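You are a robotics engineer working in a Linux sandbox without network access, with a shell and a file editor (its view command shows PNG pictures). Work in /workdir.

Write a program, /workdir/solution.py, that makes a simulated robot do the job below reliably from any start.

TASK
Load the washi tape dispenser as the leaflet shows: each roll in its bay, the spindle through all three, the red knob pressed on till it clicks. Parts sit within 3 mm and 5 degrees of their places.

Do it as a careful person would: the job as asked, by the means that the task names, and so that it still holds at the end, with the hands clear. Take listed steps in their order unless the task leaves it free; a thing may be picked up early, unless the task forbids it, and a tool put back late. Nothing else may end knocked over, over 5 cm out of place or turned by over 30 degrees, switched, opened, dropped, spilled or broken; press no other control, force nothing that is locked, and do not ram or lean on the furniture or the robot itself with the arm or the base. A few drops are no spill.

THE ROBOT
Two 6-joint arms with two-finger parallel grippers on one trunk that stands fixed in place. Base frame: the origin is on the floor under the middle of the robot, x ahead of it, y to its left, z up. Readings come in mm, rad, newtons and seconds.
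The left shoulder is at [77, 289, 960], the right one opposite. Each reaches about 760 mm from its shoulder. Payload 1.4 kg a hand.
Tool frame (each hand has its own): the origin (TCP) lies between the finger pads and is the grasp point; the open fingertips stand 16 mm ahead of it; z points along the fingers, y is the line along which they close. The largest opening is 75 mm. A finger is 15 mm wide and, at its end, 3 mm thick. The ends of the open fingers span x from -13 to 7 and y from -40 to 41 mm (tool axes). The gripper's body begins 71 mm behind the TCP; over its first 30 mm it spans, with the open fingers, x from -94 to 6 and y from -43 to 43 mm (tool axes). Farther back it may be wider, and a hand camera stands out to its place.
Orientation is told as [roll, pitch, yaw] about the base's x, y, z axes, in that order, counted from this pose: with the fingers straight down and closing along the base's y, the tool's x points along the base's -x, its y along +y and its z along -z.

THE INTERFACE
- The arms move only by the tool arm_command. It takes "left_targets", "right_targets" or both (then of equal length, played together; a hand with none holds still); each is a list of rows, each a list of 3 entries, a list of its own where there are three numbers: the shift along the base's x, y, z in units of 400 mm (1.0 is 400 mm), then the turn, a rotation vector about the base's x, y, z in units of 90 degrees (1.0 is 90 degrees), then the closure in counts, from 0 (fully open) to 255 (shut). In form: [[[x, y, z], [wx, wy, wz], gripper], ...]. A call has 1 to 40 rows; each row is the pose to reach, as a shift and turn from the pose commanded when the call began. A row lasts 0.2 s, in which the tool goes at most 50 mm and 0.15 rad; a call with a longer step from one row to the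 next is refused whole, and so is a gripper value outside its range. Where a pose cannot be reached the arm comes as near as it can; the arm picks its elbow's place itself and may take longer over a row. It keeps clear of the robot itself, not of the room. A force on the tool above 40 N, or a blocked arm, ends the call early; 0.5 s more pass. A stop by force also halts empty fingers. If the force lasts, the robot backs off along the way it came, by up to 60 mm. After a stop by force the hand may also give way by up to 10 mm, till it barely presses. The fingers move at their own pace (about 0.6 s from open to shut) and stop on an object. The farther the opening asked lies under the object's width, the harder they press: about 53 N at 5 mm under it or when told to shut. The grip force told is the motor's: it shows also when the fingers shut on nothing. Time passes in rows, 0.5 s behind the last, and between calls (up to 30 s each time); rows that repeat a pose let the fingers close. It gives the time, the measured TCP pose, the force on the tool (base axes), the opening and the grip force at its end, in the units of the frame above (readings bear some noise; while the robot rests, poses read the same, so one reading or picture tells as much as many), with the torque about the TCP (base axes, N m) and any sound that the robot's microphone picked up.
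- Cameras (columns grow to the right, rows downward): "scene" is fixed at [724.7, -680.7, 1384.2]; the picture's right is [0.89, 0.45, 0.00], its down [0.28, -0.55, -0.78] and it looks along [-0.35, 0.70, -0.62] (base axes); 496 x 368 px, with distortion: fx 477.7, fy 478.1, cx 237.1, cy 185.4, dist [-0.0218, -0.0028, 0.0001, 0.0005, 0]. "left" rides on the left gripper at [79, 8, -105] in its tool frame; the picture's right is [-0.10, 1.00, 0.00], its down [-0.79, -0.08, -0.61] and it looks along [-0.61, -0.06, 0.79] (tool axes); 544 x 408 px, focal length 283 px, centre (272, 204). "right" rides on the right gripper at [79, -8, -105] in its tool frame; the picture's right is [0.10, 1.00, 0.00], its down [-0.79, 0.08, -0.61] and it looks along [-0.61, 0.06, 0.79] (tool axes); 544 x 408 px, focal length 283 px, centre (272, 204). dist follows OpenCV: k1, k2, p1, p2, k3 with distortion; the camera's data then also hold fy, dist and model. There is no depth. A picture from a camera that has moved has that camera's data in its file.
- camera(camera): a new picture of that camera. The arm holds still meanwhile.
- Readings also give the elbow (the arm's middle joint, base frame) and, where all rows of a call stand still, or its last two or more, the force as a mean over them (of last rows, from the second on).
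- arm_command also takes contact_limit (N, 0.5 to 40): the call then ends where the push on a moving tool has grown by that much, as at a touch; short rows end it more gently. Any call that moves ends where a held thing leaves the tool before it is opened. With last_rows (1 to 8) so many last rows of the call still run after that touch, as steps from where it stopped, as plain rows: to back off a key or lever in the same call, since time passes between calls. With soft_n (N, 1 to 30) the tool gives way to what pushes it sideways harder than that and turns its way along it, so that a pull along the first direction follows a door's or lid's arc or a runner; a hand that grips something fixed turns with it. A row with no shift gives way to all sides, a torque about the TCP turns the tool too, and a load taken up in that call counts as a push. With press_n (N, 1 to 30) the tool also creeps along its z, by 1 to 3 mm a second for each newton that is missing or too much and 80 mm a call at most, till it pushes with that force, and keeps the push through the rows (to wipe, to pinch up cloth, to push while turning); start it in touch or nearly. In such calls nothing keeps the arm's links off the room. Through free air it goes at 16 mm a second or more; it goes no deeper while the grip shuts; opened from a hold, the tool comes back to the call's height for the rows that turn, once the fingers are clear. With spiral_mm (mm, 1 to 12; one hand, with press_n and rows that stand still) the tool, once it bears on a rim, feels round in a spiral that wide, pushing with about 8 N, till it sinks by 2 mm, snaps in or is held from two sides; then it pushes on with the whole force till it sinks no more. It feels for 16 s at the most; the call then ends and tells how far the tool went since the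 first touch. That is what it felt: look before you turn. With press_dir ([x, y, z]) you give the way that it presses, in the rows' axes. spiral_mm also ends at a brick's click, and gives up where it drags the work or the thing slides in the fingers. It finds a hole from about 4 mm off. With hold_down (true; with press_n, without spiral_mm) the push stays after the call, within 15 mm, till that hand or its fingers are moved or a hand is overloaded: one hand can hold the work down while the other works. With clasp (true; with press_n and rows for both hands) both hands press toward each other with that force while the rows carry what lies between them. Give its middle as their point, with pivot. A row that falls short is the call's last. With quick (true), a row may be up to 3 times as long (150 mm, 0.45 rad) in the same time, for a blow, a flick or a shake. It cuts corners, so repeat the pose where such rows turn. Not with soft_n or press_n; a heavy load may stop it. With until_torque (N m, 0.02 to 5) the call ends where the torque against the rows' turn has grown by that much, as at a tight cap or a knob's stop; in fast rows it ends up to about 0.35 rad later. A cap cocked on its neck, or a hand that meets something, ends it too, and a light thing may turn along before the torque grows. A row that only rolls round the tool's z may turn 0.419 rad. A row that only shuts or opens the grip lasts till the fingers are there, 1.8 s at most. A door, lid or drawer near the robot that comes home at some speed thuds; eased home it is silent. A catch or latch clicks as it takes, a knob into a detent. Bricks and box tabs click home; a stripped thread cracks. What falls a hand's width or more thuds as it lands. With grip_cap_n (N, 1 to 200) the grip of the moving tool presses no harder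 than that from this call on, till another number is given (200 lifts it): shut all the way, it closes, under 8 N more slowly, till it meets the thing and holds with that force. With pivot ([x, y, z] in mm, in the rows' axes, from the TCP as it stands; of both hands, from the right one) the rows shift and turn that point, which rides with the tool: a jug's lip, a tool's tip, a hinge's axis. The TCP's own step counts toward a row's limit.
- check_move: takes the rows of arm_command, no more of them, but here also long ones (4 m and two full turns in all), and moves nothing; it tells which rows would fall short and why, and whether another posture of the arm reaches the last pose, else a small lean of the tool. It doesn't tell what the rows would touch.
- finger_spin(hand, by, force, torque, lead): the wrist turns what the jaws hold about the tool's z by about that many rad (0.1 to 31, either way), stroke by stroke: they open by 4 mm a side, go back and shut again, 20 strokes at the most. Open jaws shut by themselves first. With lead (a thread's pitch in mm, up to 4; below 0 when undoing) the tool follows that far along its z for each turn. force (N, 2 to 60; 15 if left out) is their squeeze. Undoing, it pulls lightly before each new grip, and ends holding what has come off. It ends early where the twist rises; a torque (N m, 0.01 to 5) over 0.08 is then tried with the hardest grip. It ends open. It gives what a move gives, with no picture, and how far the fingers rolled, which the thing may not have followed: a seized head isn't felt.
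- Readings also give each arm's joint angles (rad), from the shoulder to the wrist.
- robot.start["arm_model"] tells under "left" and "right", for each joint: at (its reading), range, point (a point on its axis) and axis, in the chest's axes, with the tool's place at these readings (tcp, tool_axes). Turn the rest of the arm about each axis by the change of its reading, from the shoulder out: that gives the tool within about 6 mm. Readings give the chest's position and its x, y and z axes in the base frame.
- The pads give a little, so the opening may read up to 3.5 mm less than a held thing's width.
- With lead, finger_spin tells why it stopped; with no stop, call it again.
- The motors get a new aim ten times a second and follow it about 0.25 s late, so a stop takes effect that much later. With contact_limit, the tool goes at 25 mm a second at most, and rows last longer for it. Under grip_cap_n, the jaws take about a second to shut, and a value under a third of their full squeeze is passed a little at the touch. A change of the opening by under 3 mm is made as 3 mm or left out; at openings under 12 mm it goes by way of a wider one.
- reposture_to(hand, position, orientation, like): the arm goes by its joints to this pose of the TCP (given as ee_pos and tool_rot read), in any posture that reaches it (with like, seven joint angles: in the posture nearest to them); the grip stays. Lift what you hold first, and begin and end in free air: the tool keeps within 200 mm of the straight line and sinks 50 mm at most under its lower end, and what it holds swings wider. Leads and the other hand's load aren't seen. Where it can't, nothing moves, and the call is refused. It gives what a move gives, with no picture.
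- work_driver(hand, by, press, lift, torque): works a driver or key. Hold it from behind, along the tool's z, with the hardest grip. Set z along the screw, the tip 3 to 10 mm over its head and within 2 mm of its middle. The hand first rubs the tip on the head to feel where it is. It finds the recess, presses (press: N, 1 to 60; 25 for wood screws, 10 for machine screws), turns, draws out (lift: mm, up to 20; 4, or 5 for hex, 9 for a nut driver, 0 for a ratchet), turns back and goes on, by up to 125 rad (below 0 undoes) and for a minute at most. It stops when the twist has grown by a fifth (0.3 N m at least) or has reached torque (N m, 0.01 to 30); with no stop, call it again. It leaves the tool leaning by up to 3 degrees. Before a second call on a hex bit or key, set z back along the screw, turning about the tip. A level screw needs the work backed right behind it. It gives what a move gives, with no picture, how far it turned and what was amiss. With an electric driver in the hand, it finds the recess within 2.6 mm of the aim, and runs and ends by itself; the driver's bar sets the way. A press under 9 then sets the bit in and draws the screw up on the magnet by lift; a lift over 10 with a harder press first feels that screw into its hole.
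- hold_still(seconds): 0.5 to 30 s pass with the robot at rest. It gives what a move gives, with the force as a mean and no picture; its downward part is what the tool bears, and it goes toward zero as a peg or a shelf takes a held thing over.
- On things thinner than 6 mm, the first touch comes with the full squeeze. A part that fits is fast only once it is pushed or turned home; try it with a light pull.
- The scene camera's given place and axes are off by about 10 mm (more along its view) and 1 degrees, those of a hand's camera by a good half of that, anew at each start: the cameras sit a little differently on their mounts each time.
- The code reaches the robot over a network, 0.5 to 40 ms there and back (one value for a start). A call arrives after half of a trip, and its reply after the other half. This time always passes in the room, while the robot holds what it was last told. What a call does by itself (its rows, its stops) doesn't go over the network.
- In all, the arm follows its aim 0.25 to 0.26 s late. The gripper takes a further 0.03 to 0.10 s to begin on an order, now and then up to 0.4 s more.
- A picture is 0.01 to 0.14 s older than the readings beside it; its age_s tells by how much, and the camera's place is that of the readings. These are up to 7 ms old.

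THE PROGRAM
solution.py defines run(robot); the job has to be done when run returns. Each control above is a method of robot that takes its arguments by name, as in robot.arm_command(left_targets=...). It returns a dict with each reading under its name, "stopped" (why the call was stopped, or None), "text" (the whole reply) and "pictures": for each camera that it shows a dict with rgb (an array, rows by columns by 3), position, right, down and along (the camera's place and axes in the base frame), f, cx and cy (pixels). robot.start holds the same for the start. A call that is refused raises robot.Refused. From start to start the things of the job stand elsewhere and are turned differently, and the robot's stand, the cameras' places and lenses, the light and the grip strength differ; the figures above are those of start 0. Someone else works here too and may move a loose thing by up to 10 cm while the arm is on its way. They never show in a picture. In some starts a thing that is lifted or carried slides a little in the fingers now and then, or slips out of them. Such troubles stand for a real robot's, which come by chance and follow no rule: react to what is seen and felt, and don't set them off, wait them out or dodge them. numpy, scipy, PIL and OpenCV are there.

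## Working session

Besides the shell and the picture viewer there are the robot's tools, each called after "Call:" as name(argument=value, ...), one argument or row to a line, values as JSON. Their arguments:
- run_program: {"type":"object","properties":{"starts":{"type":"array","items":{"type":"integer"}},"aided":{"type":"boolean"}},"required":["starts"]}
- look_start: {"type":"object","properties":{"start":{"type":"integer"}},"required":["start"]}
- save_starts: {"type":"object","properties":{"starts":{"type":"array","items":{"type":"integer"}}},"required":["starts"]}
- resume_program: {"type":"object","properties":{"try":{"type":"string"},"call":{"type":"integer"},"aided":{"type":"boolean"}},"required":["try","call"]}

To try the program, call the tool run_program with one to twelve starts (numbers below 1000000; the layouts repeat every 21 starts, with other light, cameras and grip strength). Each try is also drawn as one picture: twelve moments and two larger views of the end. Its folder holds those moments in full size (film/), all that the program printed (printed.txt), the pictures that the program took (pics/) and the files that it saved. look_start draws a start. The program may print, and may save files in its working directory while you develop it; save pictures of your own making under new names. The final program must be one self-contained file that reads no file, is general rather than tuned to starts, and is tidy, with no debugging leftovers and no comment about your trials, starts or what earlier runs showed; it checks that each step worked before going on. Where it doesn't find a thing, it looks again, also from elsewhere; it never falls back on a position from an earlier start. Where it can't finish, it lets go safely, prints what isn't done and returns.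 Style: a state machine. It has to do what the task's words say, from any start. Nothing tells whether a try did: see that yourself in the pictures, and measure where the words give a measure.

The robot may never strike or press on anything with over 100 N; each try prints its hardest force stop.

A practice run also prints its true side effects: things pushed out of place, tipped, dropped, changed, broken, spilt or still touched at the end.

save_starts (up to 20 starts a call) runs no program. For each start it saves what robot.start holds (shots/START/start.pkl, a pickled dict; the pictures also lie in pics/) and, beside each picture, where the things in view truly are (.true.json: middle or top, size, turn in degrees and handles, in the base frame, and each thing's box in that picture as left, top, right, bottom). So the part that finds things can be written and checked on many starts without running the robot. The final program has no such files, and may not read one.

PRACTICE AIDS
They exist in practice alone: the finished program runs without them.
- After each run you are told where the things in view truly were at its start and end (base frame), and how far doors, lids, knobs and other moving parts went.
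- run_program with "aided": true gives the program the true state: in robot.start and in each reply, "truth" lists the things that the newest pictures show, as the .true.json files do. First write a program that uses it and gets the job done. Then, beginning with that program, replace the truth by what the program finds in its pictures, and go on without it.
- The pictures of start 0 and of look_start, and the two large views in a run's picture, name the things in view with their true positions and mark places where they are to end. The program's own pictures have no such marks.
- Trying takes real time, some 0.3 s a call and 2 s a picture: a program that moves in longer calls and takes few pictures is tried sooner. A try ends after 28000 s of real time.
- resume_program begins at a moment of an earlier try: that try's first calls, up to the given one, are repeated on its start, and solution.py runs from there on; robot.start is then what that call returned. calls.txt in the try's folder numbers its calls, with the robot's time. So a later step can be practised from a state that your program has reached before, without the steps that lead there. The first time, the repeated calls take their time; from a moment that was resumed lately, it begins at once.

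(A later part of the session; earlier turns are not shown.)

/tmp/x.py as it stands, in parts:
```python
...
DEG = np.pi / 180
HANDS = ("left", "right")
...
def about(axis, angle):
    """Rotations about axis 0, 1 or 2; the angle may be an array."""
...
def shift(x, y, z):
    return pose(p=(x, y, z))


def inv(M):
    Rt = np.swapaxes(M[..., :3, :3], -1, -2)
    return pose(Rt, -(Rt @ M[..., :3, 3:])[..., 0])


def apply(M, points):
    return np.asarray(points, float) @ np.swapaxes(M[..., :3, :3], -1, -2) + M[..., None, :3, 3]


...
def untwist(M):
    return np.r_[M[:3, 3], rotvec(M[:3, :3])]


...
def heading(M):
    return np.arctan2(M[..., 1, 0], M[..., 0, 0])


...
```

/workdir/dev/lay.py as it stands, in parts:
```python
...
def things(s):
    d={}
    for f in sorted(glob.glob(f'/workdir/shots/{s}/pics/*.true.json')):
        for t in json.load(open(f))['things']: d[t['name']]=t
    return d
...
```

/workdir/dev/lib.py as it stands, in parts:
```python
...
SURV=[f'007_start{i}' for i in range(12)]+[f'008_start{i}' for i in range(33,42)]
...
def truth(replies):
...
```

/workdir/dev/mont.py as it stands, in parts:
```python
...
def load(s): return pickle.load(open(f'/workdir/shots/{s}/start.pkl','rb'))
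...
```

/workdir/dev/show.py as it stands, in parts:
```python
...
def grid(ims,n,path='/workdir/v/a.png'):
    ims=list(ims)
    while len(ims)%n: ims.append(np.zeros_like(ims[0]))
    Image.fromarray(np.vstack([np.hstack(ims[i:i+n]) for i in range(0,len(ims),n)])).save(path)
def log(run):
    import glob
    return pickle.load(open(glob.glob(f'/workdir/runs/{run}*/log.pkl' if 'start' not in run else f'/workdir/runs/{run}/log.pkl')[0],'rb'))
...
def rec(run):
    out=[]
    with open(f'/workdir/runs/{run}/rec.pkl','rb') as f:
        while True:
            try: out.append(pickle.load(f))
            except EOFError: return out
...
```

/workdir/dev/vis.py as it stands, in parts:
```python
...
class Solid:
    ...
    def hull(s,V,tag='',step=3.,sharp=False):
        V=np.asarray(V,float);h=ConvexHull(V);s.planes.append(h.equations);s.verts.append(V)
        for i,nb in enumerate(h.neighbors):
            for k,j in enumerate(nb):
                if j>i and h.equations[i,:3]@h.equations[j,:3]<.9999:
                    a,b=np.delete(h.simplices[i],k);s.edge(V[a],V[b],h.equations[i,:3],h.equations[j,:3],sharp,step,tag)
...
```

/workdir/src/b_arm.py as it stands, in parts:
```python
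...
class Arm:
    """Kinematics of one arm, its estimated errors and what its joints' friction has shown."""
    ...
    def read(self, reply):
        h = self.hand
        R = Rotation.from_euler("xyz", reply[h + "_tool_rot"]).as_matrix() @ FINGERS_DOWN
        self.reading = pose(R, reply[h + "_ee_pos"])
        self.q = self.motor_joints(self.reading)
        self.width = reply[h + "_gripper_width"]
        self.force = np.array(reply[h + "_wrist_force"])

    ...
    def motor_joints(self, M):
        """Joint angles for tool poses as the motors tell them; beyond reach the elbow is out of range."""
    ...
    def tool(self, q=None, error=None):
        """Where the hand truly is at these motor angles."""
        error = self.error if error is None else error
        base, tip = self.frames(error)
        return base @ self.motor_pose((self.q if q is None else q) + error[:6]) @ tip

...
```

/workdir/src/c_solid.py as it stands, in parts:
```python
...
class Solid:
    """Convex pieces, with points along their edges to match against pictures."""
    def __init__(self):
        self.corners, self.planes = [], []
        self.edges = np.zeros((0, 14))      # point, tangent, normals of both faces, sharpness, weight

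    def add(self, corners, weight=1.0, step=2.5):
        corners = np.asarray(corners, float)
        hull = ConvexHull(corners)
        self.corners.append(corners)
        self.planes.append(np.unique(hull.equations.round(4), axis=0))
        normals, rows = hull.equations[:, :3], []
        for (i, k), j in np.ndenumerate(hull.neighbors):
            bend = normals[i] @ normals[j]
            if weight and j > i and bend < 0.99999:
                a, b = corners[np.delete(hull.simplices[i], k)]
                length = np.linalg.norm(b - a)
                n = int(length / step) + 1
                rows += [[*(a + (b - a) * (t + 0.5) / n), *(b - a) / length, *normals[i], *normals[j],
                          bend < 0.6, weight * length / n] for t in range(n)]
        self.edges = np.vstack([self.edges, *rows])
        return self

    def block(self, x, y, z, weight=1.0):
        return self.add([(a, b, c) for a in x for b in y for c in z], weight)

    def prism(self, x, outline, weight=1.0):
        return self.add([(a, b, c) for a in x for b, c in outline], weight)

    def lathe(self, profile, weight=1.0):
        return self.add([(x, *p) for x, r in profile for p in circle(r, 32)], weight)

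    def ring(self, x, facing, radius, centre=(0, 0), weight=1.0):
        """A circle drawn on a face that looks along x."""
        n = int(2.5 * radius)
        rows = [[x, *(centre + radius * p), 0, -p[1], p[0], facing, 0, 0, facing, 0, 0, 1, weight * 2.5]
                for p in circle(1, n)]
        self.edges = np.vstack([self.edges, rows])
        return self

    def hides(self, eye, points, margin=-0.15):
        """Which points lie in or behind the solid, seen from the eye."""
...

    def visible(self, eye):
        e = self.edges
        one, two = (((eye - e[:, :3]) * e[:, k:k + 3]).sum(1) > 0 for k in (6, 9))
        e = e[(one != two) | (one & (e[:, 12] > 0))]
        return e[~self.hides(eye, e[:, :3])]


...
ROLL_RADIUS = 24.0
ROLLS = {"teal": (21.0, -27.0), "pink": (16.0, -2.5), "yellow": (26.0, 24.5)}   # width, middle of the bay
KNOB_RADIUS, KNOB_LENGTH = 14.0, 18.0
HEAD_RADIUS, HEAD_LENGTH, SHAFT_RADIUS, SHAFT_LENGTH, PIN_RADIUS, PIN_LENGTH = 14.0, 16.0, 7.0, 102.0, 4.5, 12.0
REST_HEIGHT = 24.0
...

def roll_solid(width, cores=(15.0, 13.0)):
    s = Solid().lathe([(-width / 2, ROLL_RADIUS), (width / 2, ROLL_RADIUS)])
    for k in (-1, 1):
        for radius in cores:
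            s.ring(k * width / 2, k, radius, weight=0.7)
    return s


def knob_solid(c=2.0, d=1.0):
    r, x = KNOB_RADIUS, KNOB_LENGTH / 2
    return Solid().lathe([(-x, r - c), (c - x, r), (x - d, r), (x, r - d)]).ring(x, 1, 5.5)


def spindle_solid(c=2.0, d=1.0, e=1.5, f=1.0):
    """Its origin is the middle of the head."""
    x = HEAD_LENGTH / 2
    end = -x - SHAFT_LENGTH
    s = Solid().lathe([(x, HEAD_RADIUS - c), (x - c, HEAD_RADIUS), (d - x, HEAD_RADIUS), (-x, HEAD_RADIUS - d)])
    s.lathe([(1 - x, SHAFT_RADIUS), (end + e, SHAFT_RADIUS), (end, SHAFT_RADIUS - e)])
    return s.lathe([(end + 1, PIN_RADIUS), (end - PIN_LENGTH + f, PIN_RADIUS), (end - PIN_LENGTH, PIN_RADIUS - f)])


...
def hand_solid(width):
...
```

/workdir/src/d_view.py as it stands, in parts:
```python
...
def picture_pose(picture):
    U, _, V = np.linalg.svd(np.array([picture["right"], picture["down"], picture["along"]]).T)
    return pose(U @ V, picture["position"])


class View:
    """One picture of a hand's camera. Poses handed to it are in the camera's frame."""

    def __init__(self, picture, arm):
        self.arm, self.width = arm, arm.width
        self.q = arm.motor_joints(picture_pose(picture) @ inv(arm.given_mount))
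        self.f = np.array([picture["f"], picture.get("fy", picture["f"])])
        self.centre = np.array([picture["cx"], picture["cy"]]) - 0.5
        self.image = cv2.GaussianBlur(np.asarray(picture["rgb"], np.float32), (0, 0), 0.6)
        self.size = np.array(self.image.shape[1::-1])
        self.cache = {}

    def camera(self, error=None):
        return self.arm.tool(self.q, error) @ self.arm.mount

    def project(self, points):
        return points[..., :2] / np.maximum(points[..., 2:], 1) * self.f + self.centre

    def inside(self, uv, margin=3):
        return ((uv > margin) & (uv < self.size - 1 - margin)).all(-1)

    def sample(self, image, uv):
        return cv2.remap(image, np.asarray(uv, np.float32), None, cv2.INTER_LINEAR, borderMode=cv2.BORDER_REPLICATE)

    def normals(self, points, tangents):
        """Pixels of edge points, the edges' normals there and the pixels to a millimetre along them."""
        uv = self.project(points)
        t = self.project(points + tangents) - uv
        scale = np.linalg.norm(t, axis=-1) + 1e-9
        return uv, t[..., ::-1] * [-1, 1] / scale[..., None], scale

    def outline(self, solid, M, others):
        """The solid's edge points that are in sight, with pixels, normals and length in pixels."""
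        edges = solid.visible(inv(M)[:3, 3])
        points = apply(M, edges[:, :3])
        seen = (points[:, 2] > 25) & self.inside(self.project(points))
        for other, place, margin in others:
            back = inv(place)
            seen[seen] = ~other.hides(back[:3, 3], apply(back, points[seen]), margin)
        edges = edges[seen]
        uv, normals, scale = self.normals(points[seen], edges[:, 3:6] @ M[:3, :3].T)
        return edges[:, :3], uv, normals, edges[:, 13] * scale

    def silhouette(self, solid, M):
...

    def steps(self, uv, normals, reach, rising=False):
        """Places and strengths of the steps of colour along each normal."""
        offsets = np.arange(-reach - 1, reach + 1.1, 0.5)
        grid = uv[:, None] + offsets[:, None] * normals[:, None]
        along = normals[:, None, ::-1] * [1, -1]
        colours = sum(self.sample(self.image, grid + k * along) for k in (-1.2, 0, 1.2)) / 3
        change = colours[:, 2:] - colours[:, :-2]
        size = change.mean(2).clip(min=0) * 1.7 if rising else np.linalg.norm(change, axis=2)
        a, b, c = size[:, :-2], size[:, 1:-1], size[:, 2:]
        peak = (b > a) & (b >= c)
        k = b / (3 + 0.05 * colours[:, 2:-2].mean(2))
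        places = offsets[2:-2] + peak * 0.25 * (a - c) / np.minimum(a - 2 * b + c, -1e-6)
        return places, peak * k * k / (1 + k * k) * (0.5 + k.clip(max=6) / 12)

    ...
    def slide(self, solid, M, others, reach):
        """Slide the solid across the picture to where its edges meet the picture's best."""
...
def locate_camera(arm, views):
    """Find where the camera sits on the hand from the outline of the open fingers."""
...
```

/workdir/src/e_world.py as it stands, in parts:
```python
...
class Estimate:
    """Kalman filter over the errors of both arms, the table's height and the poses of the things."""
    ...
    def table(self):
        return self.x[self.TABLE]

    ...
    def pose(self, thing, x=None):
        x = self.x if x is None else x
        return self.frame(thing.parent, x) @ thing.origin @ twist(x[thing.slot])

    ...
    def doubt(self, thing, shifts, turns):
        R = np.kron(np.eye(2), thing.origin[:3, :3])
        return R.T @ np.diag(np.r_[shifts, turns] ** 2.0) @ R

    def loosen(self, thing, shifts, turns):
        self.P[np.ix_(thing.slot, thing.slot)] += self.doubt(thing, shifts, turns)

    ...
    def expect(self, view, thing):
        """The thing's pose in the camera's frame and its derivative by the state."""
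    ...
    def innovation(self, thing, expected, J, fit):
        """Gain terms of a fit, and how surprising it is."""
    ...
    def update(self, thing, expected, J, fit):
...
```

View /workdir/v/a.png

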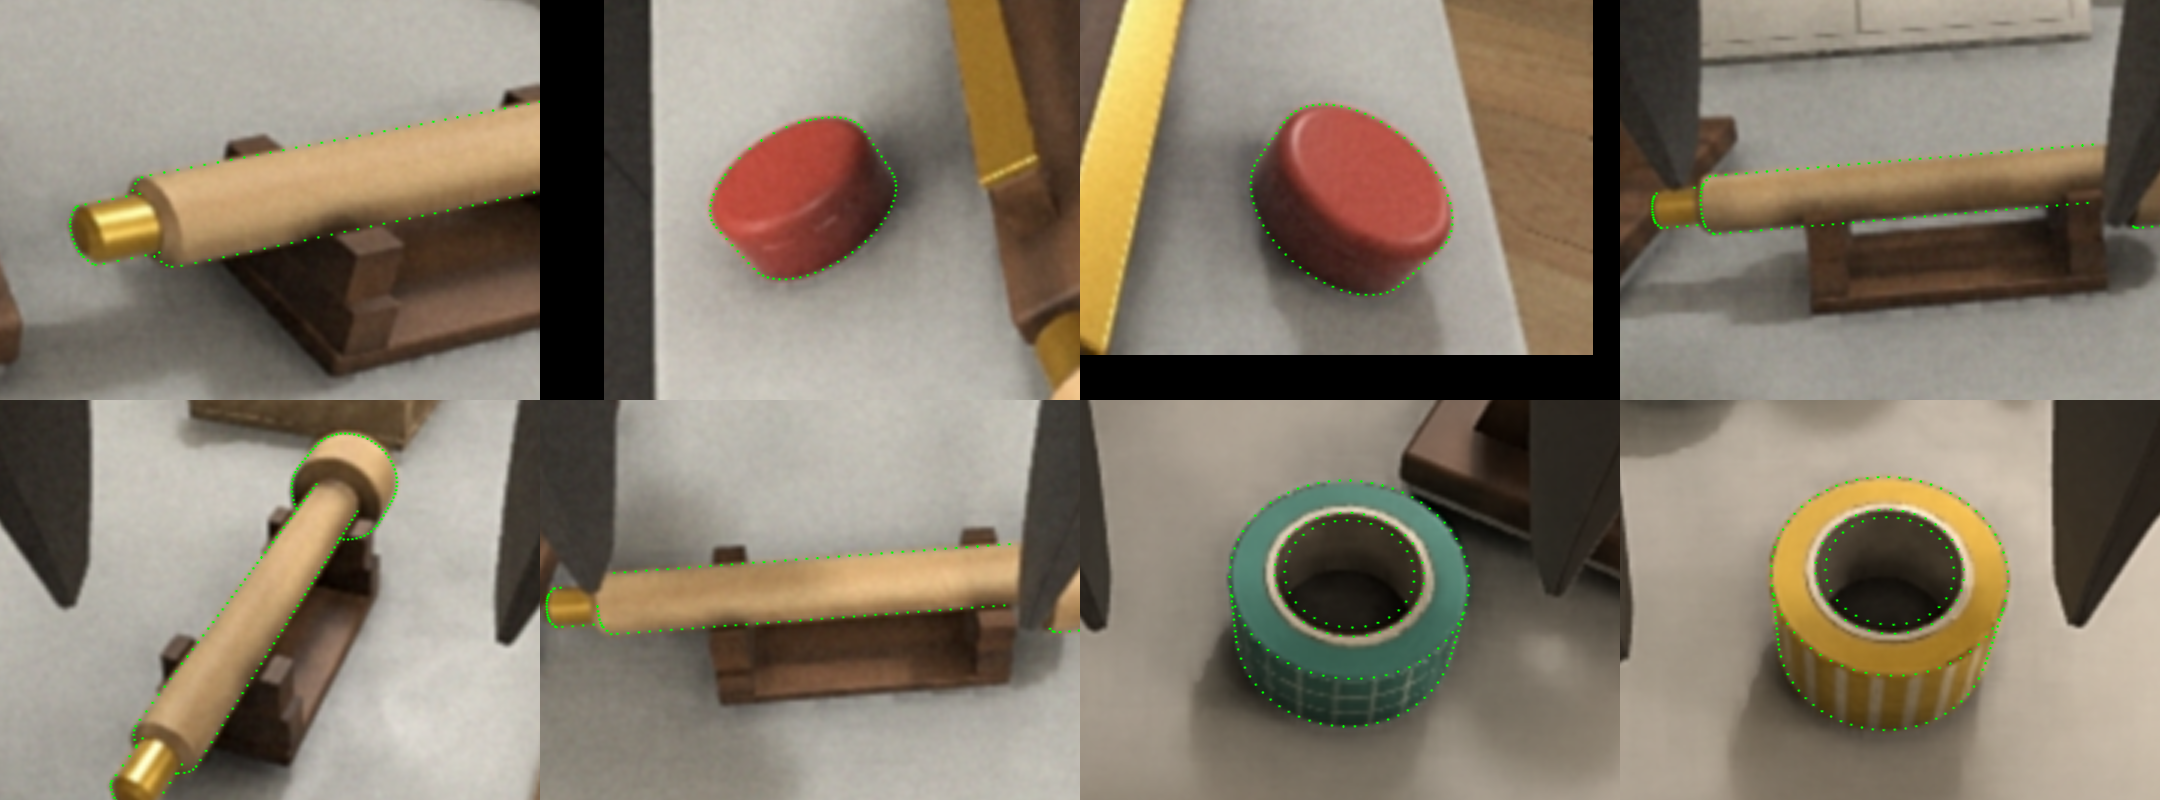

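```bash
cd /workdir/dev; cat > tune.py <<'E'
from lib import *
def tune(build,p,obs,steps=(.8,.4,.2)):
    p=dict(p)
    def score(p,keep=False):
        s=build(**p);t=0
        for o in obs:
            v,M,oth,M0,S=o;f=v.fit(s,M,M0,S,oth,(1,.8));t+=f[3]
            if keep: o[1]=f[0]
        return t/len(obs)
    for d in steps:
        for k in p:
            b=score(p,True)
            for sg in(1,-1):
                for _ in range(4):
                    q={**p,k:p[k]+sg*d};c=score(q)
                    if c>b and q[k]>.2: p,b=q,c
                    else: break
        print(round(b,3),{k:round(x,1) for k,x in p.items()})
    return p
if __name__=='__main__':
    C=pickle.load(open('v3.pkl','rb'));ob=lambda n:[[v,M,o,M0,S] for i,v,m,M,o,M0,S in C if m==n]
    for n in ROLLS:
        def roll(R,w,a,b):
            s=Solid().lathe([(-w/2,R),(w/2,R)])
            for k in(-1,1): s.ring(k*w/2,k,a).ring(k*w/2,k,b)
            return s
        tune(roll,dict(R=24,w=ROLLS[n][0],a=17.2,b=15),ob(n),(.4,.2))
    tune(lambda r,x,c,d:Solid().lathe([(-x,r-c),(c-x,r),(x-d,r),(x,r-d)]),dict(r=14,x=9,c=2,d=1),ob('knob'))
    def sp(hr,hl,sr,pl,pr,c,d,e,e2,f,L):
        s=Solid().lathe([(8,hr-c),(8-c,hr),(8-hl+d,hr),(8-hl,hr-d)]);end=8-L+pl
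        return s.lathe([(9-hl,sr),(end+e,sr),(end,sr-e2)]).lathe([(end+1,pr),(8-L+f,pr),(8-L,pr-f)])
    tune(sp,dict(hr=14,hl=16,sr=7,pl=12,pr=4.5,c=2,d=1,e=2.5,e2=2,f=1,L=130),ob('spindle'),(.6,.3))
E
cat > v4.py <<'E'
from lib import *
O=pickle.load(open('v2.pkl','rb'));E=Estimate([]);S={};W={}
for run,v,n,M,oth in O:
    if (run,v.arm.hand) not in W:
        px=[]
        for u in {o[1] for o in O if o[0]==run and o[1].arm is v.arm}:
            g=np.mgrid[300:650:6,-250:250:6].reshape(2,-1).T;uv=u.project(apply(inv(u.camera()),np.c_[g,np.full(len(g),740)]));uv=uv[u.inside(uv)].astype(int)
            px.append(u.image[uv[:,1],uv[:,0]][u.silhouette(hand_solid(75),inv(u.arm.mount))[uv[:,1],uv[:,0]]==0])
        px=np.vstack(px);px=px[(px.mean(1)>np.percentile(px.mean(1),30))&(px.max(1)<250)];r=px[:,2]/px[:,0];W[run,v.arm.hand]=np.median(px[(r>np.percentile(r,75))&(r<np.percentile(r,95))],0)
    m=cv2.erode(v.silhouette(E.things[n].solid,M),np.ones((3,3)))
    for s,P,_ in oth: m&=1-v.silhouette(s,P)
    hsv=cv2.cvtColor((v.image/W[run,v.arm.hand]).astype(np.float32),cv2.COLOR_RGB2HSV)[m>0];hsv[:,0]=(hsv[:,0]+60)%360-60
    if len(hsv)>20:
        k=hsv[hsv[:,1]>np.percentile(hsv[:,1],40 if n in ROLLS else 0)];S.setdefault(n,[]).append(np.percentile(k,[15,50,85],0))
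np.set_printoptions(precision=2)
print(np.array([w/w[1] for w in W.values()]).std(0),[int(w[1]) for w in W.values()])
for n,s in S.items():
    s=np.array(s);print(n,*[f"{c}: p15 {s[:,0,i].min():.2f} med {s[:,1,i].min():.2f}/{np.median(s[:,1,i]):.2f}/{s[:,1,i].max():.2f} p85 {s[:,2,i].max():.2f} |" for i,c in enumerate('HSV')])
E
export OMP_NUM_THREADS=1 OPENBLAS_NUM_THREADS=1; python3 tune.py & python3 v4.py; wait
```

```text
[0.04 0.   0.03] [186, 185, 218, 225, 177, 203, 215, 228, 195, 158, 210, 197, 208, 179, 183, 188, 218, 182, 132, 176, 222, 191, 222, 216, 214, 206, 201, 199, 185, 188, 161, 175, 208, 192, 190, 166, 167, 171, 219, 214, 208, 203]
stand H: p15 18.88 med 22.95/24.66/26.62 p85 37.57 | S: p15 0.15 med 0.34/0.47/0.56 p85 0.73 | V: p15 0.18 med 0.30/0.39/0.53 p85 0.79 |
teal H: p15 33.96 med 169.21/172.85/175.54 p85 177.53 | S: p15 0.18 med 0.28/0.34/0.40 p85 0.45 | V: p15 0.19 med 0.44/0.75/0.95 p85 1.02 |
pink H: p15 -16.75 med -11.99/-5.60/23.14 p85 215.20 | S: p15 0.10 med 0.17/0.28/0.32 p85 0.37 | V: p15 0.26 med 0.48/1.03/1.27 p85 1.33 |
yellow H: p15 30.32 med 40.91/44.81/62.29 p85 70.55 | S: p15 0.21 med 0.33/0.53/0.65 p85 0.71 | V: p15 0.25 med 0.60/1.05/1.24 p85 1.28 |
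spindle H: p15 29.61 med 32.40/33.55/45.47 p85 74.33 | S: p15 0.15 med 0.27/0.35/0.41 p85 0.60 | V: p15 0.40 med 0.84/1.05/1.24 p85 1.32 |
knob H: p15 -3.12 med 3.43/6.00/7.32 p85 9.94 | S: p15 0.08 med 0.25/0.58/0.66 p85 0.68 | V: p15 0.34 med 0.52/0.89/1.12 p85 1.23 |
0.774 {'R': 24, 'w': 20.6, 'a': 16.8, 'b': 15}
0.776 {'R': 24, 'w': 20.4, 'a': 16.8, 'b': 15}
0.737 {'R': 24, 'w': 15.6, 'a': 16.8, 'b': 15}
0.738 {'R': 24, 'w': 15.6, 'a': 16.8, 'b': 15}
0.658 {'R': 24, 'w': 26.0, 'a': 16.8, 'b': 15}
0.66 {'R': 24.2, 'w': 25.8, 'a': 16.8, 'b': 15}
0.795 {'r': 14, 'x': 9, 'c': 1.2, 'd': 1}
0.803 {'r': 14, 'x': 9, 'c': 1.6, 'd': 0.6}
0.828 {'r': 13.8, 'x': 9.0, 'c': 1.4, 'd': 0.6}
0.75 {'hr': 14, 'hl': 16, 'sr': 7, 'pl': 10.2, 'pr': 4.5, 'c': 1.4, 'd': 2.2, 'e': 1.9, 'e2': 2.6, 'f': 1, 'L': 130}
0.751 {'hr': 14, 'hl': 16.0, 'sr': 7, 'pl': 10.5, 'pr': 4.5, 'c': 1.4, 'd': 2.5, 'e': 1.9, 'e2': 2.6, 'f': 1, 'L': 130}
```

```bash
cd /workdir; python3 - <<'E'
s=open('src/c_solid.py').read()
s=s.replace("14.0, 16.0, 7.0, 102.0, 4.5, 12.0","14.0, 16.0, 7.0, 103.5, 4.5, 10.5")
s=s.replace("cores=(15.0, 13.0)","cores=(16.8, 15.0)").replace("def knob_solid(c=2.0, d=1.0)","def knob_solid(c=1.6, d=0.8)").replace("c=2.0, d=1.0, e=1.5, f=1.0","c=1.5, d=2.0, e=2.2, f=1.0")
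open('src/c_solid.py','w').write(s)
s=open('src/d_view.py').read()
s=s.replace('''class View:
    """One picture''','''# Ranges of hue, saturation and brightness, with the table taken as white.
COLOURS = {"stand": [(8, 34), (0.22, 1), (0, 0.65)], "teal": [(150, 195), (0.15, 1), (0.1, 9)],
           "pink": [(-35, 5), (0.13, 0.42), (0.35, 9)], "yellow": [(39, 68), (0.36, 1), (0.3, 9)],
           "spindle": [(26, 44), (0.2, 0.52), (0.55, 9)], "knob": [(-8, 14), (0.42, 1), (0.2, 9)],
           "table": [(-99, 399), (-1, 0.13), (0.35, 9)]}
CELL = 4.0
GRID = np.moveaxis(np.mgrid[140:860:CELL, -520:520:CELL], 0, -1)    # the ground within reach


class View:
    """One picture''')
s=s.replace('''    def steps(self''','''    def colour(self, name):
        """How much each pixel has the colour of this thing."""
        if "hsv" not in self.cache:
            soft = cv2.GaussianBlur(self.image, (0, 0), 0.7)
            balanced = soft / (self.arm.white + (self.arm.white[1] - self.arm.white) * ((soft[..., :1] - 235) / 25).clip(0))
            self.cache["hsv"] = cv2.cvtColor(balanced.astype(np.float32), cv2.COLOR_RGB2HSV)
            self.cache["hsv"][..., 0] = (self.cache["hsv"][..., 0] + 60) % 360 - 60
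        if name not in self.cache:
            low, high = np.float32(COLOURS[name]).T
            depth = np.minimum(self.cache["hsv"] - low, high - self.cache["hsv"]) / np.float32([5, 0.06, 0.12])
            self.cache[name] = (depth.min(2) + 0.5).clip(0, 1)
        return self.cache[name]

    def clear_of(self, others):
        mask = sum(self.silhouette(solid, M) for solid, M, _ in others)
        return np.float32(cv2.dilate(mask, np.ones((5, 5))) == 0)

    def at(self, image, points):
        """The image's values where these points of the room are seen, and zero outside it."""
        uv = self.project(apply(inv(self.camera()), points))
        return cv2.remap(image, np.float32(uv), None, cv2.INTER_LINEAR)

    def from_above(self, image, height):
        return self.at(image, np.dstack([GRID, np.full(GRID.shape[:2], height)]))

    def steps(self''')
open('src/d_view.py','w').write(s)
E
cat > src/f_scene.py <<'E'


def resting_poses(name):
    """The ways in which a thing can lie on the table, at the origin."""
    def turned(count, M, full=2):
        return list(pose(about(2, np.arange(count) * full * np.pi / count)) @ M)
    if name == "stand":
        return [turned(24, np.eye(4))]
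    if name == "spindle":
        middle = shift(SHAFT_LENGTH / 2, 0, 0)
        lean = pose(about(1, -(HEAD_RADIUS - SHAFT_RADIUS) / SHAFT_LENGTH))
        return [turned(24, shift(0, 0, REST_HEIGHT) @ middle), turned(24, middle @ shift(0, 0, HEAD_RADIUS) @ lean)]
    if name == "knob":
        up = shift(0, 0, KNOB_LENGTH / 2)
        return [[up @ FLAT], [up @ inv(FLAT)], turned(12, shift(0, 0, KNOB_RADIUS))]
    return [[shift(0, 0, ROLLS[name][0] / 2) @ FLAT], turned(6, shift(0, 0, ROLL_RADIUS), 1)]


class Scene(Estimate):
    """Finds and follows the things in pictures, and maps the leaflet and the free table."""

    SIZES = {"stand": 110, "spindle": 40, "knob": 28, **dict.fromkeys(ROLLS, 48)}
    LEAN = np.tan(20 * DEG)                 # of the leaflet
    SURE = 0.5

    def __init__(self, arms):
        super().__init__(arms)
        self.leaflet = None                 # direction away from the robot, and the distance of its foot
        self.hands = {}

    def known(self):
        return [t for t in self.things.values() if t.origin is not None]

    def covers(self, view, thing=None):
        """Everything else that may hide a thing in this view."""
        back, out = inv(view.camera()), []
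        for arm, q, width in view.postures:
            if round(width) not in self.hands:
                self.hands[round(width)] = hand_solid(round(width))
            margin = 0.3 if thing and thing.parent is arm else 1.2 if arm is view.arm else 2.5
            out.append((self.hands[round(width)], back @ arm.tool(q), margin))
        return out + [(t.solid, back @ self.pose(t), 0.0) for t in self.known() if t is not thing]

    def set_white(self, views):
        """The table is the least warm of the bright surfaces below the cameras."""
        for arm in self.arms:
            pixels = []
            for v in (v for v in views if v.arm is arm):
                clear = v.from_above(v.clear_of(self.covers(v)), self.table) > 0.99
                near = (np.abs(GRID - [480, 0]) < [180, 250]).all(-1)
                pixels.append(v.from_above(v.image, self.table)[clear & near])
            pixels = np.vstack(pixels)
            pixels = pixels[(pixels.mean(1) > np.percentile(pixels.mean(1), 30)) & (pixels.max(1) < 250)]
            order = np.argsort(pixels[:, 2] / pixels[:, 0])
            arm.white = np.median(pixels[order[int(0.75 * len(order)):int(0.95 * len(order))]], 0)

    def match(self, view, thing, start, expected, spread, others, blurs=(2.5, 1.7, 1.1, 0.8, 0.8)):
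        """Fit from this start; the score counts edges, colour and nearness to what is expected."""
        fit = view.fit(thing.solid, start, expected, spread + np.diag([1e-2] * 3 + [1e-6] * 3), others, blurs)
        if fit is None:
            return 0, None
        eye = inv(fit[0])[:3, 3]
        points = thing.solid.skin(eye)
        seen = apply(fit[0], points)
        seen = seen[view.sees(seen, others)]
        if len(seen) < 5:
            return 0, None
        colour = view.sample(view.colour(thing.name), view.project(seen)[None]).mean()
        return fit[3] * min(1, colour / 0.35), fit

    def track(self, view, thing, least=0.3):
        """Refine a thing's pose. True if it is seen where expected, False if it isn't, None if out of sight."""
        self.age(view.arm, view.q)
        others = self.covers(view, thing)
        expected = inv(view.camera()) @ self.pose(thing)
        length = view.outline(thing.solid, expected, others)[3].sum()
        whole = thing.solid.visible(inv(expected)[:3, 3])[:, 13].sum() * view.f[0] / np.linalg.norm(expected[:3, 3])
        if length < max(40, 0.75 * least * whole):
            return None
        expected, J = self.expect(view, thing)
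        nudge = self.nudge(thing)
        spread = J @ self.P @ J.T + self.doubt(thing, *nudge)
        reach = 2.5 * np.sqrt(np.trace(spread[:3, :3]) / 2) * view.f[0] / np.linalg.norm(expected[:3, 3])
        starts = expected, view.slide(thing.solid, expected, others, min(reach, 40))[1]
        score, fit = max((self.match(view, thing, M, expected, spread, others) for M in starts), key=lambda m: m[0])
        if score < self.SURE:
            return False
        for _ in range(4):
            if self.innovation(thing, expected, J, fit)[2] < 20:
                self.update(thing, expected, J, fit)
                return True
            self.loosen(thing, *nudge)
        return False

    def nudge(self, thing):
        """How far a thing may have slid unnoticed, along and about its parent's axes."""
        if thing.parent is None:
            return (3, 3, 0.1), (0.1 * DEG, 0.1 * DEG, 3 * DEG)
        if thing.parent is self.stand:
            return (1.5, 0.7, 0.7), (0, 1.5 * DEG, 1.5 * DEG)
        return (1.5, 0.2, 1.5), (0.5 * DEG, 3 * DEG, 0.5 * DEG)

    def before_leaflet(self, points):
        away, foot = self.leaflet
        return (foot + self.LEAN * (points[..., 2] - self.table) - points[..., :2] @ away) / np.hypot(1, self.LEAN)

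    def candidates(self, view, thing):
        """Spots on the table where a patch of the thing's colour and size is seen."""
        clear = view.clear_of(self.covers(view, thing))
        patch = view.from_above(view.colour(thing.name) * clear, self.table + 16)
        size = self.SIZES[thing.name] / CELL
        response = cv2.GaussianBlur(patch, (0, 0), 0.3 * size) - 1.3 * cv2.GaussianBlur(patch, (0, 0), 0.9 * size)
        if self.leaflet:
            response *= GRID @ self.leaflet[0] < self.leaflet[1] + 10
        peaks = (response == cv2.dilate(response, np.ones((int(size),) * 2))) & (response > 0.06)
        return [(r, view, spot) for r, spot in zip(response[peaks], GRID[peaks])]

    def find(self, thing, views, tries=6):
        """Search these views for a thing that may lie anywhere on the table."""
        thing.origin, best = None, (0,)
        spots = sorted((c for v in views for c in self.candidates(v, thing)), key=lambda c: -c[0])
        for _, view, spot in spots[:tries]:
            self.age(view.arm, view.q)
            others, back = self.covers(view, thing), inv(view.camera())
            reach = (0.2 * self.SIZES[thing.name] + 8) * view.f[0] / np.linalg.norm(apply(back, [[*spot, self.table]]))
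            for kind, poses in enumerate(resting_poses(thing.name)):
                guesses = [shift(*spot, self.table) @ M for M in poses]
                slid = [(*view.slide(thing.solid, back @ G, others, reach), G) for G in guesses]
                for _, start, guess in sorted(slid, key=lambda s: -s[0])[:1 + len(poses) // 8]:
                    self.lay(thing, guess, 20, 12 * DEG)
                    expected, J = self.expect(view, thing)
                    score, fit = self.match(view, thing, start, expected, J @ self.P @ J.T, others,
                                            (4, 3, 2, 1.3, 0.8, 0.8))
                    if fit:
                        share = view.outline(thing.solid, fit[0], others)[3].sum() / view.outline(thing.solid, fit[0], [])[3].sum()
                        best = max(best, (score * min(1, 0.3 + share) - 0.03 * kind, view, guess, fit), key=lambda b: b[0])
                    thing.origin = None
            if best[0] > self.SURE + 0.17:
                break
        if best[0] < self.SURE:
            return False
        _, view, guess, fit = best
        seen = view.camera() @ fit[0]
        k = 1 if abs(guess[2, 0]) > 0.5 else 0
        yaw = np.arctan2(*seen[1::-1, k]) - np.arctan2(*guess[1::-1, k])
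        self.lay(thing, pose(about(2, yaw) @ guess[:3, :3], [*seen[:2, 3], guess[2, 3]]), 20, 12 * DEG)
        self.update(thing, *self.expect(view, thing), fit)
        return True

    def find_leaflet(self, views):
        """The leaning plane behind the stand on which the print agrees between the two cameras."""
        prints = []
        for v in views:
            clear, light = v.clear_of(self.covers(v)), np.log(v.image.mean(2) + 20)
            fine, coarse = (cv2.GaussianBlur(light * clear, (0, 0), s) / (cv2.GaussianBlur(clear, (0, 0), s) + 1e-3)
                            for s in (2, 9))
            prints.append((fine - coarse).clip(-0.25, 0.25) * clear)
        middle = self.pose(self.stand)[:2, 3]
        along, height = np.mgrid[-260:261:10, 20:280:10].reshape(2, -1)

        def best(angles, distances):
            scores = []
            for a in angles:
                away = distances[:, None] + height * self.LEAN
                flat = np.stack(np.broadcast_arrays(away, along, self.table + height), -1)
                points = apply(pose(about(2, a), [*middle, 0]), flat)
                left, right = (sum(v.at(p, points) for v, p in zip(views, prints) if v.arm is arm) for arm in self.arms)
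                scores.append((left * right).sum(1))
            i, j = np.unravel_index(np.argmax(scores), np.shape(scores))
            return angles[i], distances[j]
        angle, distance = best(np.arange(-80, 81, 4) * DEG, np.arange(30, 340, 8))
        angle, distance = best(angle + np.arange(-4, 5) * DEG, distance + np.arange(-10, 11, 2))
        away = np.array([np.cos(angle), np.sin(angle)])
        self.leaflet = away, middle @ away + distance
E
python3 - <<'E'
s=open('/workdir/src/c_solid.py').read()
s=s.replace('''    def visible(self, eye):''','''    def skin(self, eye):
        """Points on the faces that the eye sees."""
        points = self.faces[((eye - self.faces[:, :3]) * self.faces[:, 3:]).sum(1) > 0, :3]
        return points[~self.hides(eye, points)]

    def visible(self, eye):''')
s=s.replace('''        self.edges = np.vstack([self.edges, *rows])
        return self

    def block''','''        self.edges = np.vstack([self.edges, *rows])
        triangles, dice = corners[hull.simplices], np.random.default_rng(0)
        areas = np.linalg.norm(np.cross(triangles[:, 1] - triangles[:, 0], triangles[:, 2] - triangles[:, 0]), axis=1)
        picks = dice.choice(len(areas), int(weight * min(hull.area / 25, 250)), p=areas / areas.sum())
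        points = (dice.dirichlet([1, 1, 1], len(picks))[..., None] * triangles[picks]).sum(1)
        self.faces = np.vstack([self.faces, np.c_[points, normals[picks]]])
        return self

    def block''')
s=s.replace('''sharpness, weight
''','''sharpness, weight
        self.faces = np.zeros((0, 6))       # point, normal
''')
open('/workdir/src/c_solid.py','w').write(s)
s=open('/workdir/src/d_view.py').read()
s=s.replace('''        seen = (points[:, 2] > 25) & self.inside(self.project(points))
        for other, place, margin in others:
            back = inv(place)
            seen[seen] = ~other.hides(back[:3, 3], apply(back, points[seen]), margin)
''','''        seen = self.sees(points, others)
''')
s=s.replace('''    def outline(self''','''    def sees(self, points, others):
        seen = (points[:, 2] > 25) & self.inside(self.project(points))
        for other, place, margin in others:
            back = inv(place)
            seen[seen] = ~other.hides(back[:3, 3], apply(back, points[seen]), margin)
        return seen

    def outline(self''')
s=s.replace('''    def __init__(self, picture, arm):
        self.arm, self.width = arm, arm.width
        self.q = arm.motor_joints(picture_pose(picture) @ inv(arm.given_mount))
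''','''    def __init__(self, picture, arm, arms=()):
        self.arm, self.width = arm, arm.width
        self.q = arm.motor_joints(picture_pose(picture) @ inv(arm.given_mount))
        self.postures = [(a, self.q if a is arm else a.q, a.width) for a in arms]
''')
open('/workdir/src/d_view.py','w').write(s)
E
cat >> dev/lib.py <<'E'
def load_survey(run):
    R=rec(run);st=R[0][2];arms={h:Arm(st,h) for h in HANDS};V=[]
    for n,k,r in R[1:]:
        if n=='camera': V.append(View(r['pictures'][k['camera']],arms[k['camera']],arms.values()))
        else:
            for a in arms.values(): a.read(r)
    return arms,V,truth([r for n,k,r in R])
E
cat > dev/v5.py <<'E'
from lib import *
k=int(sys.argv[1]);keep={}
for run in SURV[k::2]:
    arms,V,tr=load_survey(run);t0=time.process_time()
    for a in arms.values(): locate_camera(a,[v for v in V if v.arm is a])
    E=Scene(arms.values());E.set_white(V);s=''
    for n in ['stand','teal','pink','yellow','spindle','knob']:
        t=E.things[n];ok=E.find(t,V)
        r=''.join({True:'+',False:'-',None:'.'}[E.track(v,t,.5)] for v in V) if ok else 'LOST'
        if n=='stand': E.find_leaflet(V)
        s+=f' {n}:{r}'
    e={n:untwist(inv(tr[n])@E.pose(t)) for n,t in E.things.items() if t.origin is not None}
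    L=tr.get('leaflet');ls=''
    if L is not None: foot=apply(L,[[-210,-82,-140],[210,-82,-140]]);ls=E.before_leaflet(foot)
    print(run,s,'err',np.array([np.linalg.norm(x[:3]) for x in e.values()]),np.array([e['stand'][5],e.get('spindle',[0]*6)[5]])/DEG,ls,round(time.process_time()-t0,1))
    for v in V: v.cache={}
    keep[run]=(E,V,tr)
pickle.dump(keep,open(f'v5_{k}.pkl','wb'))
E
cd dev; export OMP_NUM_THREADS=1 OPENBLAS_NUM_THREADS=1; python3 v5.py 0 > o1 & python3 v5.py 1 >o2; wait; cat o1 o2
```

```text
007_start0  stand:.+++++ teal:++++.. pink:++++.. yellow:++.+.. spindle:LOST knob:++++.. err [15.8 14.6 14.6 17.1 15.8] [-0.1  0. ] [4.6 4.6] 6.5
007_start2  stand:+.++.+ teal:++.... pink:+.++.. yellow:++.+.. spindle:LOST knob:++++++ err [10.  12.7 10.3 11.3 11.4] [-0.2  0. ] [13.3 -0.5] 6.0
007_start4  stand:++++++ teal:++++.. pink:++.... yellow:++++.+ spindle:..-+-+ knob:.+++.. err [ 9.7 11.  13.2 10.4 99.3 10. ] [  -0.3 -170.6] [8.6 1.7] 6.5
007_start6  stand:.+++++ teal:.+++.. pink:++++.. yellow:++++.. spindle:LOST knob:++.... err [ 8.2  7.3  7.6  8.6 10.5] [-0.8  0. ] [14.5  7.6] 6.5
007_start8  stand:++++.+ teal:++++.+ pink:.+++++ yellow:++.+.. spindle:LOST knob:++++.. err [12.5 10.8 14.3 12.9 12.5] [-0.9  0. ] [ 6.3 -7.5] 6.9
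007_start10  stand:.+++++ teal:+.++++ pink:++++.+ yellow:+.++++ spindle:LOST knob:.+++.+ err [15.3 19.3 19.4 17.1 21.1] [1.2 0. ]  6.4
008_start33  stand:.+++++ teal:++++.. pink:++.... yellow:++++.. spindle:..+--- knob:.+++++ err [  5.2   4.1   4.7   5.5 222.3   6.8] [-0.6 38. ] [8.7 1.8] 6.1
008_start35  stand:+.++.+ teal:++++.+ pink:.+++.+ yellow:++++++ spindle:++++++ knob:.+++.. err [6.2 6.8 4.5 6.4 7.2 6.2] [-0.4 -0.3] [-2.8  4.1] 6.0
008_start37  stand:++++++ teal:++++.+ pink:++.+.. yellow:++.... spindle:LOST knob:.+++++ err [11.6 13.1 13.8 14.8 11.8] [-0.2  0. ] [3. 3.] 6.4
008_start39  stand:+++++. teal:++++.. pink:++++.. yellow:++++.. spindle:LOST knob:++.... err [ 9.4 11.5 12.9  9.3 13.7] [0.4 0. ] [3. 3.] 6.8
008_start41  stand:-+++++ teal:++++.. pink:++.+.. yellow:++++.. spindle:..-+-+ knob:.+-+++ err [ 13.7  16.7  19.9  14.  108.2  12.7] [  0.9 176. ] [1.6 1.6] 6.0
007_start1  stand:++++++ teal:++.+.. pink:+-.+.. yellow:+-++.. spindle:LOST knob:.+.+.+ err [15.5 18.7 19.8 16.2 16.3] [0. 0.] [-3.5 -3.5] 8.3
007_start3  stand:++++++ teal:++.+.. pink:+-+-.. yellow:LOST spindle:LOST knob:++++.. err [5.6 8.4 7.9 6.3] [-0.1  0. ] [11.3 11.3] 8.3
007_start5  stand:++++++ teal:++++.. pink:++.... yellow:++++.. spindle:LOST knob:.+++.. err [5.6 5.6 8.6 6.  6.8] [-0.6  0. ] [6.8 6.8] 8.4
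007_start7  stand:+.++++ teal:.+++.+ pink:++++.. yellow:++.+.. spindle:------ knob:++++.. err [  7.8   8.    8.2   6.2 163.1   7.2] [ -0.6 167.3] [19.3  5.6] 5.9
007_start9  stand:++++++ teal:++++.. pink:++++.+ yellow:++++.. spindle:+++++. knob:++++.+ err [12.7 14.  11.6 12.  16.2 10.8] [-1.  -0.8] [ 6.6 -0.3] 5.6
007_start11  stand:++++++ teal:++.... pink:++++.. yellow:+.++.. spindle:LOST knob:++.... err [4.3 7.6 6.2 4.9 8.1] [0.3 0. ] [9.2 2.3] 6.9
008_start34  stand:++++++ teal:++++.. pink:++.... yellow:++.+.. spindle:++-+-- knob:++.... err [  8.4   8.6  10.8  10.7 168.2  10.1] [ -0.5 171.4] [8.9 2. ] 5.8
008_start36  stand:+.++++ teal:++.+.. pink:++.... yellow:++.... spindle:LOST knob:++.... err [4.1 4.7 4.5 4.1 3.4] [0.4 0. ] [17.  10.1] 6.3
008_start38  stand:++++++ teal:.+++++ pink:+.++++ yellow:++++.. spindle:LOST knob:++++.. err [16.1 16.7 16.6 16.4 17.2] [0.1 0. ] [  3.  -10.8] 6.8
008_start40  stand:++++++ teal:++++.. pink:++.+.. yellow:++++.. spindle:..-+-- knob:+.++.+ err [  7.    8.3   8.5   6.1 194.1   8.2] [  0.2 177.2] [16.8  9.9] 6.9
```

```bash
cd /workdir; python3 - <<'E'
s=open('src/f_scene.py').read()
old=s[s.index("        patch = view.from_above(view.colour(thing.name)"):s.index("        if self.leaflet:")]
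new='''        patch, table = (view.from_above(view.colour(n) * clear, self.table + 16) for n in (thing.name, "table"))
        size = self.SIZES[thing.name] / CELL
        response = cv2.GaussianBlur(patch, (0, 0), 0.3 * size) - cv2.GaussianBlur(patch, (0, 0), 0.9 * size)
        response *= (cv2.GaussianBlur(table, (0, 0), 0.3 * size + 3) / 0.3).clip(max=1)
'''
s=s.replace(old,new).replace("(response > 0.06)","(response > 0.03)").replace('"spindle": 40,','"spindle": 80,')
s=s.replace("reach = (0.2 * self.SIZES[thing.name] + 8)","reach = (0.3 * self.SIZES[thing.name] + 8)")
s=s.replace("[:1 + len(poses) // 8]","[:1 + len(poses) // 6]")
s=s.replace("""                    thing.origin = None
            if best""","""                    thing.origin = None
                    #D print(thing.name,kind,spot,round(heading(guess)/DEG),round(score,2),fit and round(fit[3],2))
            if best""")
open('src/f_scene.py','w').write(s)
E
cd dev; export OMP_NUM_THREADS=1 OPENBLAS_NUM_THREADS=1; python3 v5.py 0 > o1 & python3 v5.py 1 >o2; wait; cat o1 o2 | awk '{print $1,$3,$4,$5,$6,$7,$9,$10,$11,$12,$13,$14,$15}'
python3 - <<'E'
from lib import *
K={**pickle.load(open('v5_0.pkl','rb')),**pickle.load(open('v5_1.pkl','rb'))}
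print(np.mean([E.pose(E.stand)[:3,3]-tr['stand'][:3,3] for E,V,tr in K.values()],0),np.mean([E.x[:36] for E,V,tr in K.values()],0).reshape(2,18)*np.r_[[57]*6,1,1,1,57,57,57,1,1,1,57,57,57])
ims=[]
for run,i in[('007_start1',1),('007_start3',1),('007_start3',0)]:
    E,V,tr=K[run];v=V[i];ims+=[v.image.astype(np.uint8)[::-1,::-1],(np.dstack([v.colour(n) for n in('pink','yellow','spindle')])*200+v.colour('table')[...,None]*55).astype(np.uint8)[::-1,::-1]]
grid(ims[::2]+ims[1::2],3)
E
```

```text
007_start0 teal:++++.. pink:++++.. yellow:++.+.. spindle:LOST knob:++++.. [15.7 14.6 14.6 17. 15.7] [-0.1 0.
007_start2 teal:++.... pink:+.++.. yellow:++.+.. spindle:LOST knob:++++++ [ 9.9 12.7 10.3 11.3 11.5] [-0.2
007_start4 teal:++++.. pink:++.... yellow:++++.+ spindle:LOST knob:.+++.. [ 9.6 10.7 12.9 10.3 9.4] [-0.3
007_start6 teal:.+++.. pink:++++.. yellow:++++.. spindle:LOST knob:++.... [10.8 8.8 9.2 10.8 12. ] [-1.1
007_start8 teal:++++.+ pink:.+++++ yellow:++.+.. spindle:LOST knob:++++.. [12.4 10.7 14.1 12.8 12.5] [-0.9 0.
007_start10 teal:+.++++ pink:++++.+ yellow:+.++++ spindle:LOST knob:.+++.+ [13. 16.4 16.8 15.2 18.2] [1. 0.]
008_start33 teal:++++.. pink:++.... yellow:++++.. spindle:LOST knob:.+++++ [5.1 4.1 4.5 5.5 6.6] [-0.6 0.
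008_start35 teal:++++.+ pink:.+++.+ yellow:++++++ spindle:LOST knob:.+++.. [5.6 6.4 5. 5.3 5. ] [-0.1
008_start37 teal:++++.+ pink:++.+.. yellow:++.... spindle:LOST knob:.+++++ [11.5 13. 13.7 14.7 11.1] [-0.2 0.
008_start39 teal:++++.. pink:++++.. yellow:++++.. spindle:LOST knob:++.... [ 9.4 11.5 12.8 9.3 13.6] [0.4
008_start41 teal:++++.. pink:++.+.. yellow:++++.. spindle:..---+ knob:.+-+++ [ 13.8 16.6 19.8 14.1 240. 13.1]
007_start1 teal:++.+.. pink:+-.+.. yellow:+-++.. spindle:LOST knob:.+.+.+ [12. 15.5 16.3 13.1 11.7] [-0. 0.]
007_start3 teal:++.+.. pink:+-+-.. yellow:LOST spindle:.+-+-- knob:++++.. [ 5.6 8.5 8. 228.2 6.4] [-0.1
007_start5 teal:++++.. pink:++.... yellow:++++.. spindle:LOST knob:.+++.. [5.5 5.7 8.6 6. 6.6] [-0.6 0.
007_start7 teal:.+++.+ pink:++++.. yellow:++.+.. spindle:-+---- knob:++++.. [ 4.3 3.6 4.3 3.4 168.1 3.8]
007_start9 teal:++++.. pink:++++.+ yellow:++++.. spindle:-++-.. knob:++++.+ [14.5 15.5 12.8 12.8 35.5 10.9] [
007_start11 teal:++.... pink:++++.. yellow:+.++.. spindle:LOST knob:++.... [4.4 7.7 6.9 5.6 8.4] [0.4 0.
008_start34 teal:++++.. pink:++.... yellow:++.+.. spindle:LOST knob:++.... [ 8.3 8.9 11.2 10.9 10.5] [-0.5
008_start36 teal:++.+.. pink:++.... yellow:++.... spindle:LOST knob:++.... [3.9 4.6 4.5 4. 3.3] [0.4 0.
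008_start38 teal:.+++++ pink:+.++++ yellow:++++.. spindle:++---. knob:++++.. [ 16.2 16.7 17.2 17. 197.5 17.6]
008_start40 teal:++++.. pink:++.+.. yellow:++++.. spindle:LOST knob:+.++.+ [6.2 7.3 8.2 6. 6.9] [-0.1 0.
[-7.8  0.3 -2.2] [[ 0.3 -1.   0.4  1.3 -0.1  0.1  0.  -0.2  0.   0.1 -0.5 -0.   0.   0.  -0.  -0.   0.   0. ]
 [ 0.1 -0.8  0.4  1.4  0.   0.6  0.4  0.4  0.1 -0.4 -0.5  0.   0.  -0.  -0.  -0.  -0.   0. ]]
```

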